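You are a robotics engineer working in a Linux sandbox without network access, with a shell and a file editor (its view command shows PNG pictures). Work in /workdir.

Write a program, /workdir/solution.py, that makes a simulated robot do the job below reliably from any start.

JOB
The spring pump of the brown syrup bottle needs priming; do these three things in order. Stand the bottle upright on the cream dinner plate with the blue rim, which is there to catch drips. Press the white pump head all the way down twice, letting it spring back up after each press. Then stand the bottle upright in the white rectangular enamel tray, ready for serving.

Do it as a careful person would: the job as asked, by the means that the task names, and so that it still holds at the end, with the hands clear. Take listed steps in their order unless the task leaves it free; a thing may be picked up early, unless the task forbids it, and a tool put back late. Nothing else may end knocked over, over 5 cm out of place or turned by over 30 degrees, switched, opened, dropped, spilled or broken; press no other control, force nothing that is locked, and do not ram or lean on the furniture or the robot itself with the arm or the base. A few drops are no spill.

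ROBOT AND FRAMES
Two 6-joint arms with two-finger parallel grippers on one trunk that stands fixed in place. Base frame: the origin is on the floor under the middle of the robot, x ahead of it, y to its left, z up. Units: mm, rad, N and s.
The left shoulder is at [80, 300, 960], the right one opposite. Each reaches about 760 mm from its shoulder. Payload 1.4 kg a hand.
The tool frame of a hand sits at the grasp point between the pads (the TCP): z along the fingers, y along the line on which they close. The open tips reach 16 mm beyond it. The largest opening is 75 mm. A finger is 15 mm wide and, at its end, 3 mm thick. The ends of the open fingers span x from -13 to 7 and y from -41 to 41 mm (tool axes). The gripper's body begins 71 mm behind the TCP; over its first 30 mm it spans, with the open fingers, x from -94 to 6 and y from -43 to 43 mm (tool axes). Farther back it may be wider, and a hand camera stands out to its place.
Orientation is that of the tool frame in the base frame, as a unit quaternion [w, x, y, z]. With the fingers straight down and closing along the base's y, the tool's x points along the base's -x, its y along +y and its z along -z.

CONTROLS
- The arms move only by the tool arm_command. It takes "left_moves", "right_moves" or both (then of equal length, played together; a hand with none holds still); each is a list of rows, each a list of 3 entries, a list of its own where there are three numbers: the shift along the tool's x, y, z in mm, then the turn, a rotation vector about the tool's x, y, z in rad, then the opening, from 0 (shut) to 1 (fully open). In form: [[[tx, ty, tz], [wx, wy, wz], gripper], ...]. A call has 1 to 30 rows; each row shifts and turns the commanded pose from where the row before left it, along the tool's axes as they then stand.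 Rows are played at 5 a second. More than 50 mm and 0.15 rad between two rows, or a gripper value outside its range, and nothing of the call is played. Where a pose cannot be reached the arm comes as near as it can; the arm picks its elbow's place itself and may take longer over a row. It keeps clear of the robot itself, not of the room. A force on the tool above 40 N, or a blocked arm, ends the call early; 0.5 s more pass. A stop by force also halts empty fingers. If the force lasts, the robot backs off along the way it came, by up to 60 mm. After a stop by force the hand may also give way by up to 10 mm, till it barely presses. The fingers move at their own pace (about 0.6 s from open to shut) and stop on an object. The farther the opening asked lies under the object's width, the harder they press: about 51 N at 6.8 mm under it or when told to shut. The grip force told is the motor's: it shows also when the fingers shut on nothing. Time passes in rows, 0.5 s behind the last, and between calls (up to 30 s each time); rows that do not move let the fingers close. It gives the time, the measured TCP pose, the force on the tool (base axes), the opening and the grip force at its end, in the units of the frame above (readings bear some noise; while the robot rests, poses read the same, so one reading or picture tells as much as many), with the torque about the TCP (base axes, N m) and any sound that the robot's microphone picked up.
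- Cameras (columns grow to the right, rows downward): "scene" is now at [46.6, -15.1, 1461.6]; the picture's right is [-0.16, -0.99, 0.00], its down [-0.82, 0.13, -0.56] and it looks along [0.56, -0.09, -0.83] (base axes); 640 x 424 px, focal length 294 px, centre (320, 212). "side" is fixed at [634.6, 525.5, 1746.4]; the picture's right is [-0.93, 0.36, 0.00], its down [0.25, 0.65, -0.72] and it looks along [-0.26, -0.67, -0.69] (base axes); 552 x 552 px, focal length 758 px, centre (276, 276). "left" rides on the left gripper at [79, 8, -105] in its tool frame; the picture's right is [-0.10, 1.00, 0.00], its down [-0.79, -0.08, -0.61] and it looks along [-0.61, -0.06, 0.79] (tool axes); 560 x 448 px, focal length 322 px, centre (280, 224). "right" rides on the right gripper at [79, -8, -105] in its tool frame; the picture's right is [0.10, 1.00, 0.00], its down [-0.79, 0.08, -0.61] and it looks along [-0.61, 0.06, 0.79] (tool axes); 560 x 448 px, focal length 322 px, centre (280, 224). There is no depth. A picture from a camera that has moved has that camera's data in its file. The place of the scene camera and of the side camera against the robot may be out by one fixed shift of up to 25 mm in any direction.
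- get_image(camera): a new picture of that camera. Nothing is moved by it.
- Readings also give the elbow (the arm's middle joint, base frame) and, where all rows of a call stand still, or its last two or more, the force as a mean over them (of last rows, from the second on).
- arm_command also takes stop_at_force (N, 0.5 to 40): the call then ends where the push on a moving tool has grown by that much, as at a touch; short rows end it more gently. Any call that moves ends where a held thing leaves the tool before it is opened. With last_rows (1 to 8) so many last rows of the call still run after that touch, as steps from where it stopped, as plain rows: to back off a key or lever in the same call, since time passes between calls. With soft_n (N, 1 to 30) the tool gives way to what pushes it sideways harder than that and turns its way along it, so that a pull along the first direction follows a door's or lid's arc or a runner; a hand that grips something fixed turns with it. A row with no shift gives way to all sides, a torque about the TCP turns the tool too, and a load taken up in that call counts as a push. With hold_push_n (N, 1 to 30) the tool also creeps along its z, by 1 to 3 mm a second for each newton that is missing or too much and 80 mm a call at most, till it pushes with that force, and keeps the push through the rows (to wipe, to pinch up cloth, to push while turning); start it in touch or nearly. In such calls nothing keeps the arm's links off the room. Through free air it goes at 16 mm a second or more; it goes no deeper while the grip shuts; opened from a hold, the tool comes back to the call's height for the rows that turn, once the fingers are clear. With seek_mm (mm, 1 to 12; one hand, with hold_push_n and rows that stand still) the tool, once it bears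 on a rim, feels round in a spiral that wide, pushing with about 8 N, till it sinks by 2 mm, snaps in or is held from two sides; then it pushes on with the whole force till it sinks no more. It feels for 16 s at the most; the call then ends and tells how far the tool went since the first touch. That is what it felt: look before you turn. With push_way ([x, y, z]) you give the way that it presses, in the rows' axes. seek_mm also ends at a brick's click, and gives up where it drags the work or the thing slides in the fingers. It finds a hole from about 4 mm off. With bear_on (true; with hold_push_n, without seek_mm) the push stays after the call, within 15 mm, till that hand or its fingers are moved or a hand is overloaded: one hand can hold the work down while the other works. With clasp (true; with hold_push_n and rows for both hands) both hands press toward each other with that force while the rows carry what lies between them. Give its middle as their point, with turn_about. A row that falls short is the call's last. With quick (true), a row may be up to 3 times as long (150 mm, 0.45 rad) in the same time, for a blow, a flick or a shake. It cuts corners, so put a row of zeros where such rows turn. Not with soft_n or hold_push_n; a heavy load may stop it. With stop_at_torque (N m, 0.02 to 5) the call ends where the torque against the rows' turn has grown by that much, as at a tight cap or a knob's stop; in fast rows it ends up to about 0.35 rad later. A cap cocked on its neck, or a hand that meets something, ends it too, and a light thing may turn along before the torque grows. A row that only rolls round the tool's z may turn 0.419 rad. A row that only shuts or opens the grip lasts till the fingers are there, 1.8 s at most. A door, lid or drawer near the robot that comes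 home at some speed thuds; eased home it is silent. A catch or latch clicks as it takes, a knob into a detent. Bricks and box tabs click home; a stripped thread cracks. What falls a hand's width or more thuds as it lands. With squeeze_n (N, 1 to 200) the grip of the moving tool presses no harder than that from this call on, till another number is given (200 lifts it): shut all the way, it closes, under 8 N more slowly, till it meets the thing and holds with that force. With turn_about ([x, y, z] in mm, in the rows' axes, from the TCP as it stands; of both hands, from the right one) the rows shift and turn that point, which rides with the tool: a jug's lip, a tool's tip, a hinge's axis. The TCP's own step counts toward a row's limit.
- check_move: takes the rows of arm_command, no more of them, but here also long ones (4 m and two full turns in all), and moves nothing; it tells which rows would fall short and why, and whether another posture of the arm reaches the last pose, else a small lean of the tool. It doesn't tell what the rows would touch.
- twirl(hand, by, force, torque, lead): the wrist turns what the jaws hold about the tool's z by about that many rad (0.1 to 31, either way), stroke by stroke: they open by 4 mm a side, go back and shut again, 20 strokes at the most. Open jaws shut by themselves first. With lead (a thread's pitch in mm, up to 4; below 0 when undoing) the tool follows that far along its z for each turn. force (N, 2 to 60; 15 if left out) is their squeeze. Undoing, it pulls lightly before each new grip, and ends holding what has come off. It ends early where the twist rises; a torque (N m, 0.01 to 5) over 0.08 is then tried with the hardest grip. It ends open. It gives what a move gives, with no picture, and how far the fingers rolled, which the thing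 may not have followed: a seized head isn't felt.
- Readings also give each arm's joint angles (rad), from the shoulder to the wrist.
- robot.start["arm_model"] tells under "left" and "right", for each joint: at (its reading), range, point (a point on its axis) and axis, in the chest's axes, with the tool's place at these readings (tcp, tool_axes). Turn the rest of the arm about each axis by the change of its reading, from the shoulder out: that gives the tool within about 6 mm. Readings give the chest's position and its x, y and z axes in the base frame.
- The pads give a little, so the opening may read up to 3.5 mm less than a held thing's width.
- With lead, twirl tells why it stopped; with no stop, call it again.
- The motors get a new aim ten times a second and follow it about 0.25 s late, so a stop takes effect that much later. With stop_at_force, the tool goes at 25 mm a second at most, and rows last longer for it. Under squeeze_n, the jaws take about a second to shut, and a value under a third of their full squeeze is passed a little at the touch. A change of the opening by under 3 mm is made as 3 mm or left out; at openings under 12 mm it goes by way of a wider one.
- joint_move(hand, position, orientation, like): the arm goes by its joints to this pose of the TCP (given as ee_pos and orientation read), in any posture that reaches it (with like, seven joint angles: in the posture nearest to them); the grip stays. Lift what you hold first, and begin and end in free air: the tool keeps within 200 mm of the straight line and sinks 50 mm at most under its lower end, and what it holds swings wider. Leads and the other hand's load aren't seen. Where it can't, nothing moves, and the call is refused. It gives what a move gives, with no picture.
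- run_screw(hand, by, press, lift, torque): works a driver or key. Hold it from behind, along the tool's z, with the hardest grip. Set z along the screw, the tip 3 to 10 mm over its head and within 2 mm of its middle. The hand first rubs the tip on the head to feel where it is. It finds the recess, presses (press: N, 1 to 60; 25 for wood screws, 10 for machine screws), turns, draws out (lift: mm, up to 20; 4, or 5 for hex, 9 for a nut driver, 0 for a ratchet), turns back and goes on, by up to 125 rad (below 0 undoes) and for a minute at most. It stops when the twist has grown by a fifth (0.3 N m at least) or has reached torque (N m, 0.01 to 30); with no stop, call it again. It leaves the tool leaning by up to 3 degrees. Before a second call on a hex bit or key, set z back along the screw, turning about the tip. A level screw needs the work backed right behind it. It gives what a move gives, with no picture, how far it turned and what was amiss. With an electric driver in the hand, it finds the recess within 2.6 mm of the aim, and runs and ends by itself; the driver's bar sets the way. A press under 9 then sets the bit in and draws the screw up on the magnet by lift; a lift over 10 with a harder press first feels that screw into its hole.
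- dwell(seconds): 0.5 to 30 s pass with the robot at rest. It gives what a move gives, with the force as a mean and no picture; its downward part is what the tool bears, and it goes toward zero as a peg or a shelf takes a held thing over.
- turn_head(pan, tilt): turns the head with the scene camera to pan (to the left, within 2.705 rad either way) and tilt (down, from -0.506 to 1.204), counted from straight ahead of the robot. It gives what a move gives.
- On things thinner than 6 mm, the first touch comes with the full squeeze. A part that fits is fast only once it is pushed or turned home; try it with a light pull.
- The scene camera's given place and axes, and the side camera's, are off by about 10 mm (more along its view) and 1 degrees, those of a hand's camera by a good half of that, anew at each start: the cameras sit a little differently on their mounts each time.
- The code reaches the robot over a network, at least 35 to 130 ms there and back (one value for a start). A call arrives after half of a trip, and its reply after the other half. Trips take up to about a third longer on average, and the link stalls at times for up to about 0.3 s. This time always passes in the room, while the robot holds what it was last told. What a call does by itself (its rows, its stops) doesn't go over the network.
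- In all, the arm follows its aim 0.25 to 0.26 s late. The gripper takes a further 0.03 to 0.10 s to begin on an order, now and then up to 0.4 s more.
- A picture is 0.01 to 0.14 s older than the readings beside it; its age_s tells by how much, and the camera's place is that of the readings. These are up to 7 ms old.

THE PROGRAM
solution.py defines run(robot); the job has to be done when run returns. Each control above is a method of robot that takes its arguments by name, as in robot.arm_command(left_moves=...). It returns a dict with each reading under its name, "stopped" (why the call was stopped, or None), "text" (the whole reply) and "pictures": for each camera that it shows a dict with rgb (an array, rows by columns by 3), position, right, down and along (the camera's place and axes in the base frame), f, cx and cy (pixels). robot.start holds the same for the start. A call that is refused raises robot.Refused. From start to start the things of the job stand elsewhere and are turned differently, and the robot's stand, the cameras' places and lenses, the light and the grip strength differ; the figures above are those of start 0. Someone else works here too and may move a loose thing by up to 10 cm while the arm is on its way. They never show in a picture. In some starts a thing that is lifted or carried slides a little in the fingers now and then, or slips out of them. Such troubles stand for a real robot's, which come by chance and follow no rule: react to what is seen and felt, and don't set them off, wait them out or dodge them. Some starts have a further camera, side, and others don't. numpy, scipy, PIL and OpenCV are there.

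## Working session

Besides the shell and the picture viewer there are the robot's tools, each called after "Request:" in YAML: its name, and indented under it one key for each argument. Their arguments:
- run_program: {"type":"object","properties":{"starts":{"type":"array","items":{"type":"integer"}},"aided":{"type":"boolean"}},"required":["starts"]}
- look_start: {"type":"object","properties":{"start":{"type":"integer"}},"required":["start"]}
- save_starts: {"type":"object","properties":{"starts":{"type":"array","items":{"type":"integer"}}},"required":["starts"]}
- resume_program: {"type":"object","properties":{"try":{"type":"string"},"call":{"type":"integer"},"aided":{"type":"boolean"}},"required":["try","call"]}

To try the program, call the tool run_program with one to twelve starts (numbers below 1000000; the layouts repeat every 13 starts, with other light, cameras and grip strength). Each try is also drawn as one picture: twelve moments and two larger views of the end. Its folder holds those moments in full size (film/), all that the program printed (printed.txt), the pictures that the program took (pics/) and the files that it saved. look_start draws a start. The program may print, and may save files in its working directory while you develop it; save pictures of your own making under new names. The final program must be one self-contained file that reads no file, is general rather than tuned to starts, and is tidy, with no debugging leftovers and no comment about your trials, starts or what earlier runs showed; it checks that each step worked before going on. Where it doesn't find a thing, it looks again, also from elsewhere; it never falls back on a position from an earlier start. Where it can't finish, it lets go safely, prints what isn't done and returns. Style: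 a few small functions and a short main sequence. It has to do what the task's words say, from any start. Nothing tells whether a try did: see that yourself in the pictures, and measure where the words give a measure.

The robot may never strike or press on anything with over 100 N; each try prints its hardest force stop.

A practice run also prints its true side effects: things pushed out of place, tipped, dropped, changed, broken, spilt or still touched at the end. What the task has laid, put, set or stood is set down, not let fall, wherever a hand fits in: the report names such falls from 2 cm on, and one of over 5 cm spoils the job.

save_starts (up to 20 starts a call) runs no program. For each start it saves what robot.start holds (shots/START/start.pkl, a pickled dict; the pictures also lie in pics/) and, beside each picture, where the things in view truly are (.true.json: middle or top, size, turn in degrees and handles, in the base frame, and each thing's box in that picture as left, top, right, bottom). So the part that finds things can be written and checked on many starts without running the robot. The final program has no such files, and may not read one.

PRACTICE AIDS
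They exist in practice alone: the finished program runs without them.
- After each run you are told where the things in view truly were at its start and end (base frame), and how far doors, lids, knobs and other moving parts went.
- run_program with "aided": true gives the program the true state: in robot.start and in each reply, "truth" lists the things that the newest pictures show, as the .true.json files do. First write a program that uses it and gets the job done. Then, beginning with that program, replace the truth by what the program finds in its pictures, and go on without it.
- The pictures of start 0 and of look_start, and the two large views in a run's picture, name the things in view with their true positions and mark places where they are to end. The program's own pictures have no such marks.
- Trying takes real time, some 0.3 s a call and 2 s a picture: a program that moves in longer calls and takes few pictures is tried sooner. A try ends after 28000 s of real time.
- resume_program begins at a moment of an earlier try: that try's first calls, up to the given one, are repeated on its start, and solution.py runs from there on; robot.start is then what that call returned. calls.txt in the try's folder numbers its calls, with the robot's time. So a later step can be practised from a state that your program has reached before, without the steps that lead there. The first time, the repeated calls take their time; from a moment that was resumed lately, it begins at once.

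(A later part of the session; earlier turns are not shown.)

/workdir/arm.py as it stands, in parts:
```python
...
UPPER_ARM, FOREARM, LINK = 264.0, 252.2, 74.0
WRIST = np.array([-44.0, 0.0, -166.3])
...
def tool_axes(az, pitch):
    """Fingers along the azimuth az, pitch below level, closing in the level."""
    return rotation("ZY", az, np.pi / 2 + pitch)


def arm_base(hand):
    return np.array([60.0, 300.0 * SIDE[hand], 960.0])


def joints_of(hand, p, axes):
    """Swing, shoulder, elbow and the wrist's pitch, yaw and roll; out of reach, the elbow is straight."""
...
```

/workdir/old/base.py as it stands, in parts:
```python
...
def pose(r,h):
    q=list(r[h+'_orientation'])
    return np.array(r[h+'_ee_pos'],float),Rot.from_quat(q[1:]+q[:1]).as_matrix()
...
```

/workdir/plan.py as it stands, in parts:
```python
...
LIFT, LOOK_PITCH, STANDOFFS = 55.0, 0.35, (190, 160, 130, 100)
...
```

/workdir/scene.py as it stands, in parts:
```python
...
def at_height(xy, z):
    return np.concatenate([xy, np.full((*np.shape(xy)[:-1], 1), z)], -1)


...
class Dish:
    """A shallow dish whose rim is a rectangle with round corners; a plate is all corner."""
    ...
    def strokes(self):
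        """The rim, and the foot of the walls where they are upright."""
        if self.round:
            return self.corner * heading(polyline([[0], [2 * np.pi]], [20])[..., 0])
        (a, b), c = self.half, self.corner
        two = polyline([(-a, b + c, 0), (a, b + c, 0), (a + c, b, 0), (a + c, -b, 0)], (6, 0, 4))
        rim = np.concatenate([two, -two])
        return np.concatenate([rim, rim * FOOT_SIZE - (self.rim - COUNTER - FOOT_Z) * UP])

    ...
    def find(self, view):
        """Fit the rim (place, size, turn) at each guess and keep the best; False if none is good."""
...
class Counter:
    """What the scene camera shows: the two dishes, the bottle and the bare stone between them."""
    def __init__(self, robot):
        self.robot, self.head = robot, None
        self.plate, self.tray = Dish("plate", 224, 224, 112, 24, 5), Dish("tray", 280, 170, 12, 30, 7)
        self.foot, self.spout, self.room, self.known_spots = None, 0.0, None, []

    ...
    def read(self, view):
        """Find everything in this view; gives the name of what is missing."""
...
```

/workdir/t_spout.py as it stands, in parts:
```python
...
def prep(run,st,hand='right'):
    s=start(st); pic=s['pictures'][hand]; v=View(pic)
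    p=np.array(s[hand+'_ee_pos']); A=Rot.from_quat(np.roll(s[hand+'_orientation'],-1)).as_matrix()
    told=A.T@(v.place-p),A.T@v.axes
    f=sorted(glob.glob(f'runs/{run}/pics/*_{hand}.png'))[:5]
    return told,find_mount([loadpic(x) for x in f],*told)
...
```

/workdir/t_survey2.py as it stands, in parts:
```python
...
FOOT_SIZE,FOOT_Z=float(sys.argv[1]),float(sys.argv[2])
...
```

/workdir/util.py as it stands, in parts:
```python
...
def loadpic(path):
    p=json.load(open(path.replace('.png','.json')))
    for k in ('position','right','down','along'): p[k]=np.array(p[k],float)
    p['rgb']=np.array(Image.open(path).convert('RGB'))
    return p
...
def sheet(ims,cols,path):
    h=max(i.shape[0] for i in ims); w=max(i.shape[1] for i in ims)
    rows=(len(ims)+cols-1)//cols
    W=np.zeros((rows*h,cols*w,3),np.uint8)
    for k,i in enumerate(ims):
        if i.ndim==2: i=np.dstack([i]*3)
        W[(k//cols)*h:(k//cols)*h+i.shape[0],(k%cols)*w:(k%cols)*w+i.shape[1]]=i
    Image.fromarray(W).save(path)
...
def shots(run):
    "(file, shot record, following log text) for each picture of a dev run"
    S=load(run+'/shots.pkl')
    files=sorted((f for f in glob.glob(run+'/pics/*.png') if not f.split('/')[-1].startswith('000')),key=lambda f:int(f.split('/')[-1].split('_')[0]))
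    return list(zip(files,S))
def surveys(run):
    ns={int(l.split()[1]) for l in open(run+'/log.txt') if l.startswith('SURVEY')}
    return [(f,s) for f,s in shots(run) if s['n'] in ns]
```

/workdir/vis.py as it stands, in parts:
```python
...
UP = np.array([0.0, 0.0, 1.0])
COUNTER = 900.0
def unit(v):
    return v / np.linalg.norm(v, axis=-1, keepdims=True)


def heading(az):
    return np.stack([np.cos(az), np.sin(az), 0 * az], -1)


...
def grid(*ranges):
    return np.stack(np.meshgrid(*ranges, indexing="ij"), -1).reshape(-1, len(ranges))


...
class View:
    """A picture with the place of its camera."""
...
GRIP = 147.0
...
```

```bash
cd /workdir && for s in 0 1 2 3 4 5; do echo "== $s"; grep -E "sight|plan cost|offset" runs/016_start$s/log.txt | awk '/press plan/{p=1} /  plan cost/{p=0; printf "\nC "} !p && /sight/{match($0,/\[[^]]*\]/); printf "%s ", substr($0,RSTART,RLENGTH)}' | tr -s ' '; echo; done
```

```text
== 0

C [199.6 -2.7 -0.4] [64.8 -8.7 12.1] [27. 1.1 2.8] [ 2.8 -0.5 3. ] [ 1.4 -0.4 1.6] [ 5.5 -1.1 6.8] 
C [136.4 -14.6 -8.8] [73.9 1.4 -4.4] [30.1 3.5 9.9] [-0. 0.4 -0.3] [4.2 0.8 2.9] 
C [189.2 2.3 -14. ] [70.9 5.2 9.7] [25.5 5.2 1. ] [1.4 3.8 1.7] [-1.6 -0.9 -0.7] [ 5.3 0.6 -1.3] 
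== 1

C [202.7 -18.5 -15.1] [71.8 12.4 1.7] [29.3 -0.5 0.6] [-1. 0.7 2.9] [-4.8 -1.9 0.6] 
C [152.3 -27.6 -17.1] [90.7 8.7 1.7] [33.7 2.6 10.5] [-0. 0.3 -2.3] [10.2 -5.3 1.4] 
C [198.2 -3.3 -7.5] [61.8 2.7 17.5] [26.5 1.2 -2.2] [3.4 0.8 1.7] [-1.2 0.3 0.3] [ 1.3 -0.2 1.3] 
C [195.6 -0.2 -35.8] [74.1 6.2 33.1] [22.2 4.3 -1.1] [-0.9 0.7 -0.3] 
C [195.8 0.4 2.3] [66.2 6.5 13.6] [24.2 0.4 0. ] [-0. 0.9 1. ] [ 2.7 -0.4 0.3] 
== 2

C [197.3 -8.6 -11. ] [72.3 5.4 2.8] [25.3 0.3 -1.1] [-0.6 0.7 1.4] [-5.9 0.3 0.9] 
C [201.4 4.2 -27.9] [64.2 2.4 21.3] [16.6 -1.1 -2.6] [1.7 1.1 2.7] [ 8.7 -0.9 -27.8] [ 8.4 0.1 -27.9] 
C [183.1 0.1 -8.7] [71. -1. 15.9] [21.4 0.8 -0.7] [-0.4 0.6 1.4] [0.3 0.9 2. ] 
== 3

C [215.7 4.5 -5.8] [67.5 -6.2 7.9] [22.8 -2.8 -2.6] [-3.8 -1.8 -0.8] [-5.7 -1.5 -2.2] [-0.1 -1.9 8.4] [ 6.6 -0.8 8.6] [ -2.9 -0.1 -10.5] [-2.4 -0.4 -5.7] [ 2.1 -0.2 -4.5] 
C [191.2 10.5 -9.2] [64.2 -5.7 7. ] [26.7 -7. -2.7] [-2.8 -2.6 -3. ] [-3.5 0.7 -3.2] [0.8 0.9 5.4] [2.9 1.4 9.1] [-1.6 0.6 4. ] [-0.6 0.8 -0.6] [16.5 3.2 12.1] 
== 4

C [200.9 20.4 -21.5] [71.6 -0.3 10. ] [24. -4.2 -1.9] [ 1. -4. 2.] [-0.4 1.2 0.3] [-4.2 -0.4 -2.4] 
C [163.2 -4.6 -8.1] [64.7 -1.2 2.3] [33.4 -1.5 12.9] [-0.8 -0.5 0.8] [-6.1 -0.1 -3.4] 
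== 5

C [202.2 -5.1 -23.1] [69.1 -7.4 7.7] [20.7 -2.2 -2.2] [-3.6 -1.6 -2.9] [3.7 0.1 8.7] [1.6 0.3 3. ] [-2.1 0.1 -0.8] 
C [192. 6.3 -19.8] [67.3 -4.7 14.5] [23.1 -1.5 -2. ] [ 4.1 -1.1 5.9] [-2.1 -0.6 -4.7] [-1. -0.7 -2.7] [ 1.3 0.1 -0.2] 
C [193.6 -0.2 -3.4] [69.8 -1.3 8.6] [24.7 0.4 -2. ] [ 2.1 -0.1 4. ] [-0.5 0.3 -1.7] [ 1.9 -0. -0.4] 
```

```bash
cd /workdir && python3 - <<'E'
import re
s=open('scene.py').read()
s=s.replace("rim * FOOT_SIZE - (self.rim - COUNTER - FOOT_Z) * UP","0.98 * rim - (self.rim - COUNTER - 3) * UP")
s=s.replace('Dish("plate", 224, 224, 112, 24, 5)','Dish("plate", 224, 224, 112, 17, 5)')
open('scene.py','w').write(s)
E
cat t_held.py; cat t_survey2.py; grep -n -B1 -A2 "hover" runs/016_start0/log.txt | cut -c1-160 | head -12
```

```text
import time,sys
exec(open('vis.py').read()); log=print
def log_curve(s): pass
exec(open('scene.py').read()); exec(open('arm.py').read())
import util
np.set_printoptions(precision=1,suppress=True)
pic=util.loadpic('runs/015_start4/pics/193_right.png')
st=util.start(4)
class R: start=st
arm=Arm(R,'right')
view=View(pic)
axes=view.axes@arm.told_mount[1].T; tcp=view.place-axes@arm.told_mount[0]
view.place=tcp+axes@(arm.told_mount[0]+[-4.1,-2.8,-5.4])
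for side in (1,-1): view.hide(tcp+((FINGER+[0,31.3/2,0])*[1,side,1])@axes.T)
t=time.time()
res=[]
for lean in grid(*[np.radians(np.arange(-28,29,7))]*2):
    feet=tcp+grid([-8,-4,0,4,8],[-8,-4,0,4,8],-GRIP-np.arange(-4,42,3.))@leaning(lean).T
    foot,score=search_bottle(view,feet,90,lean)
    res.append((score,lean,foot))
res.sort(key=lambda r:-r[0])
print(time.time()-t)
for score,lean,foot in res[:6]:
    fit=fit_bottle(view,[foot+GRIP*leaning(lean)[:,2]],0.15,lean)
    print('%.2f'%score,np.degrees(lean),'->',np.degrees(fit.lean),leaning(fit.lean).T@(fit.collar-tcp),'sup %.2f'%fit.support, 'foot dir',np.degrees(bearing(-leaning(fit.lean)[:,2])))
print(time.time()-t)
import time,sys,pickle,glob
exec(open('vis.py').read())
L=[]
def log(*a): L.append(a)
def log_curve(s): pass
def log_survey(s): pass
exec(open('scene.py').read())
import util
np.set_printoptions(precision=1,suppress=True,linewidth=200)
FOOT_SIZE,FOOT_Z=float(sys.argv[1]),float(sys.argv[2])
for run in sorted(glob.glob(sys.argv[3])):
    c=Counter(None)
    for f,s in util.surveys(run)[:5]:
        L.clear(); v=View(util.loadpic(f)); m=c.read(v); T=s['true']
        b=np.array(T['cocoa syrup bottle']['centre'][:2]); out=''
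        for d,n in ((c.plate,'dirty plate'),(c.tray,'enamel tray')):
            t=np.array(T[n]['centre'][:2]); R=rotation('Z',-bearing(t-v.place[:2]))[:2,:2]
            if np.linalg.norm(b-t)<60: out+=f' {d.name} bias {R@((c.foot-d.middle)[:2]-(b-t))}'
        print(run[-8:],s['n'],m,c.tray.middle[:2],[l[-1] for l in L if l[0]=='  dish'],out)
54-    47 l t 40.7 p [ 390.5 -240.  1130. ] az -20 pi 7 err [ 0.2 -1.1  2.2] load 5.6 w 34.5   | true [410.0, -234.0, 1026.0] tilt 2 yaw -8.0 pump -0.0
55:  hover spot [ 400. -225.  900.] rel plate [-95. 183.] rel tray [ -86. -322.]
56-  sight 48 [ 5.5 -1.1  6.8] jump [0. 0. 0.] lean [-1.6 -5.6] sunk -0.0 sup 0.53 (first 0.53) | true [410.0, -234.0, 1026.0] tilt 2 yaw -8.0 pump -0.0
57-  held [-130.  -65.    0.] score 0.85
--
118-    103 r t 91.2 p [ 496.9 -389.4 1104.9] az 0 pi 7 err [-0.3  0.5  2.2] load 6.4 w 35.2   | true [497.0, -392.0, 1032.0] tilt 4 yaw 2.0 pump -0.0
119:  hover spot [ 478.5 -376.3  905. ] rel plate [-8. 25.] rel tray [   1. -480.]
120-  sight 104 [4.2 0.8 2.9] jump [0. 0. 0.] lean [ 1.8 -7.7] sunk -0.0 sup 0.52 (first 0.52) | true [497.0, -392.0, 1032.0] tilt 4 yaw 2.0 pump -0.0
121-  held [ 5.  -2.5  0. ] score 1.20
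--
290-    261 r t 211.6 p [ 487.8   81.1 1106.2] az 40 pi 14 err [ 1.4 -1.1  2. ] load 5.7 w 34.5   | true [490.0, 79.0, 1023.0] tilt 2 yaw 56.0 pump -0.0
291:  hover spot [463.7  92.7 907. ] rel plate [-15. 496.] rel tray [-6. -9.]
```

```bash
cd /workdir && cat > t_hover.py <<'E'
import sys,glob,re,copy,time
exec(open('vis.py').read())
L=[]
def log(*a): L.append(a)
def log_curve(s): pass
def log_survey(s): pass
exec(open('scene.py').read()); exec(open('arm.py').read())
import util
np.set_printoptions(precision=0,suppress=True,linewidth=200)
rng=np.random.default_rng(1)
ims=[]
def ball(p,r): return p+r*unit(grid(*[[-1.,0,1]]*3)[np.arange(27)!=13])
for run in sorted(glob.glob(sys.argv[1])):
    c=Counter(None); S=util.shots(run); sv={s['n'] for f,s in util.surveys(run)}
    txt=open(run+'/log.txt').read().split('\n')
    hov=[]
    for i,l in enumerate(txt):
        if l.startswith('  hover'):
            w=txt[i-1].split(); hov.append((int(w[0]),{'l':'left','r':'right'}[w[1]],np.array(re.findall(r'-?[\d.]+',l)[:3],float)))
    for f,s in S:
        if s['n'] in sv: c.read(View(util.loadpic(f)))
        for n,hand,spot in hov:
            if s['camera']=='scene' and n<s['n']<=n+2 and spot[2]>901:
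                d=c.plate if spot[2]<906 else c.tray
                out=''
                for hide in (0,1):
                    v=View(util.loadpic(f)); r=s['reads']
                    if hide:
                        p=np.array(r[hand+'_ee_pos']); ax=Rot.from_quat(np.roll(r[hand+'_orientation'],-1)).as_matrix()
                        foot=at_height(spot[:2],COUNTER+LIFT if 'LIFT' in globals() else 955)
                        off=p-foot-GRIP*UP
                        w=p+ax@WRIST-off; e=np.array(r[hand+'_elbow'])-off
                        v.hide(np.vstack([ball(foot+30*UP,60),ball(foot+170*UP,35)]))
                        v.hide(np.vstack([ball(p-off,25),ball(w,75)]))
                        v.hide(np.vstack([ball(e,55),ball(w,65)]))
                        im=v.rgb.copy(); im[v.hidden>0]*=[1,.6,.6]; ims.append(im.astype(np.uint8))
                    for sh in (0,80):
                        e=copy.deepcopy(d); e.middle=e.middle+sh*heading(rng.uniform(0,6.3)); L.clear()
                        ok=e.find(v); out+=f' | {int(ok)} {(e.middle-d.middle)[:2] if ok else ""} {L[-1][-1][-15:]}'
                print(run[-6:],s['n'],d.name,out)
util.sheet([cv2.resize(i,None,fx=.6,fy=.6,interpolation=cv2.INTER_AREA) for i in ims],4,'tmp_hover.png')
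E
python3 t_hover.py 'runs/016_start*'
```

```text
Traceback (most recent call last):
  File "/workdir/t_hover.py", line 29, in <module>
    p=np.array(r[hand+'_ee_pos']); ax=Rot.from_quat(np.roll(r[hand+'_orientation'],-1)).as_matrix()
               ~^^^^^^^^^^^^^^^^
KeyError: 'right_ee_pos'
```

```bash
cd /workdir && python3 - <<'E'
s=open('t_hover.py').read()
s=s.replace("""np.array(re.findall(r'-?[\\d.]+',l)[:3],float)))""","""np.array(re.findall(r'-?[\\d.]+',l)[:3],float),np.array(re.findall(r'-?[\\d.]+',txt[i-1])[2:7],float)))""")
s=s.replace("for n,hand,spot in hov","for n,hand,spot,pose in hov")
s=s.replace("""p=np.array(r[hand+'_ee_pos']); ax=Rot.from_quat(np.roll(r[hand+'_orientation'],-1)).as_matrix()""","""p=pose[:3]; ax=tool_axes(*np.radians(pose[3:])); q=joints_of(hand,p,ax)""")
s=s.replace("""e=np.array(r[hand+'_elbow'])-off""","""e=arm_base(hand)+(20+UPPER_ARM*np.sin(q[1]))*heading(q[0])+UPPER_ARM*np.cos(q[1])*UP-off""")
open('t_hover.py','w').write(s)
E
python3 t_hover.py 'runs/016_start*'
```

```text
start0 105 plate  | 1 [-0. -2.] sup 0.66 q 0.93 | 1 [-0. -2.] sup 0.66 q 0.93 | 1 [-1. -4.] sup 0.75 q 1.16 | 1 [-2. -2.] sup 0.71 q 1.14
start0 263 tray  | 1 [-0. -0.] sup 0.59 q 0.78 | 0  sup 0.40 q 0.73 | 1 [ 0. -1.] sup 0.75 q 1.13 | 1 [ 0. -1.] sup 0.75 q 1.13
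start1 107 plate  | 1 [0. 0.] sup 0.73 q 1.05 | 1 [1. 0.] sup 0.72 q 1.04 | 1 [-1.  1.] sup 0.84 q 1.32 | 1 [-1.  1.] sup 0.84 q 1.32
start1 363 tray  | 1 [0. 0.] sup 0.60 q 0.82 | 0  sup 0.37 q 0.71 | 1 [1. 0.] sup 0.70 q 1.02 | 1 [1. 0.] sup 0.70 q 1.02
start2 44 plate  | 1 [2. 1.] sup 0.66 q 0.87 | 0  sup 0.44 q 0.78 | 1 [-1. -0.] sup 0.71 q 1.05 | 1 [-1. -0.] sup 0.71 q 1.05
start2 110 plate  | 1 [3. 2.] sup 0.61 q 0.78 | 0  sup 0.38 q 0.71 | 1 [4. 1.] sup 0.67 q 0.97 | 1 [4. 1.] sup 0.67 q 0.97
start2 164 plate  | 0  sup 0.45 q 0.78 | 0  sup 0.45 q 0.78 | 1 [2. 2.] sup 0.65 q 0.95 | 1 [2. 2.] sup 0.65 q 0.95
start3 59 plate  | 1 [-2.  1.] sup 0.72 q 1.08 | 1 [-2.  1.] sup 0.72 q 1.08 | 1 [-0. -0.] sup 0.80 q 1.33 | 1 [-0. -1.] sup 0.80 q 1.32
start3 272 tray  | 0  sup 0.43 q 0.76 | 0  sup 0.43 q 0.76 | 1 [-3.  3.] sup 0.73 q 1.18 | 1 [-3.  3.] sup 0.73 q 1.18
start4 50 plate  | 1 [-0.  1.] sup 0.67 q 0.93 | 1 [-0.  1.] sup 0.67 q 0.93 | 1 [-1. -2.] sup 0.81 q 1.24 | 1 [-1. -2.] sup 0.81 q 1.24
start4 189 tray  | 0  sup 0.40 q 0.77 | 0  sup 0.40 q 0.77 | 1 [-0. -0.] sup 0.80 q 1.13 | 1 [ 128. -305.] sup 0.51 q 0.95
start5 56 plate  | 1 [ 2. -1.] sup 0.74 q 1.06 | 1 [ 2. -0.] sup 0.74 q 1.06 | 1 [-0.  1.] sup 0.89 q 1.37 | 1 [-0.  1.] sup 0.89 q 1.37
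start5 269 tray  | 1 [-1. -2.] sup 0.73 q 0.93 | 0  sup 0.35 q 0.73 | 1 [ 2. -1.] sup 0.76 q 1.20 | 1 [ 2. -1.] sup 0.76 q 1.20
```

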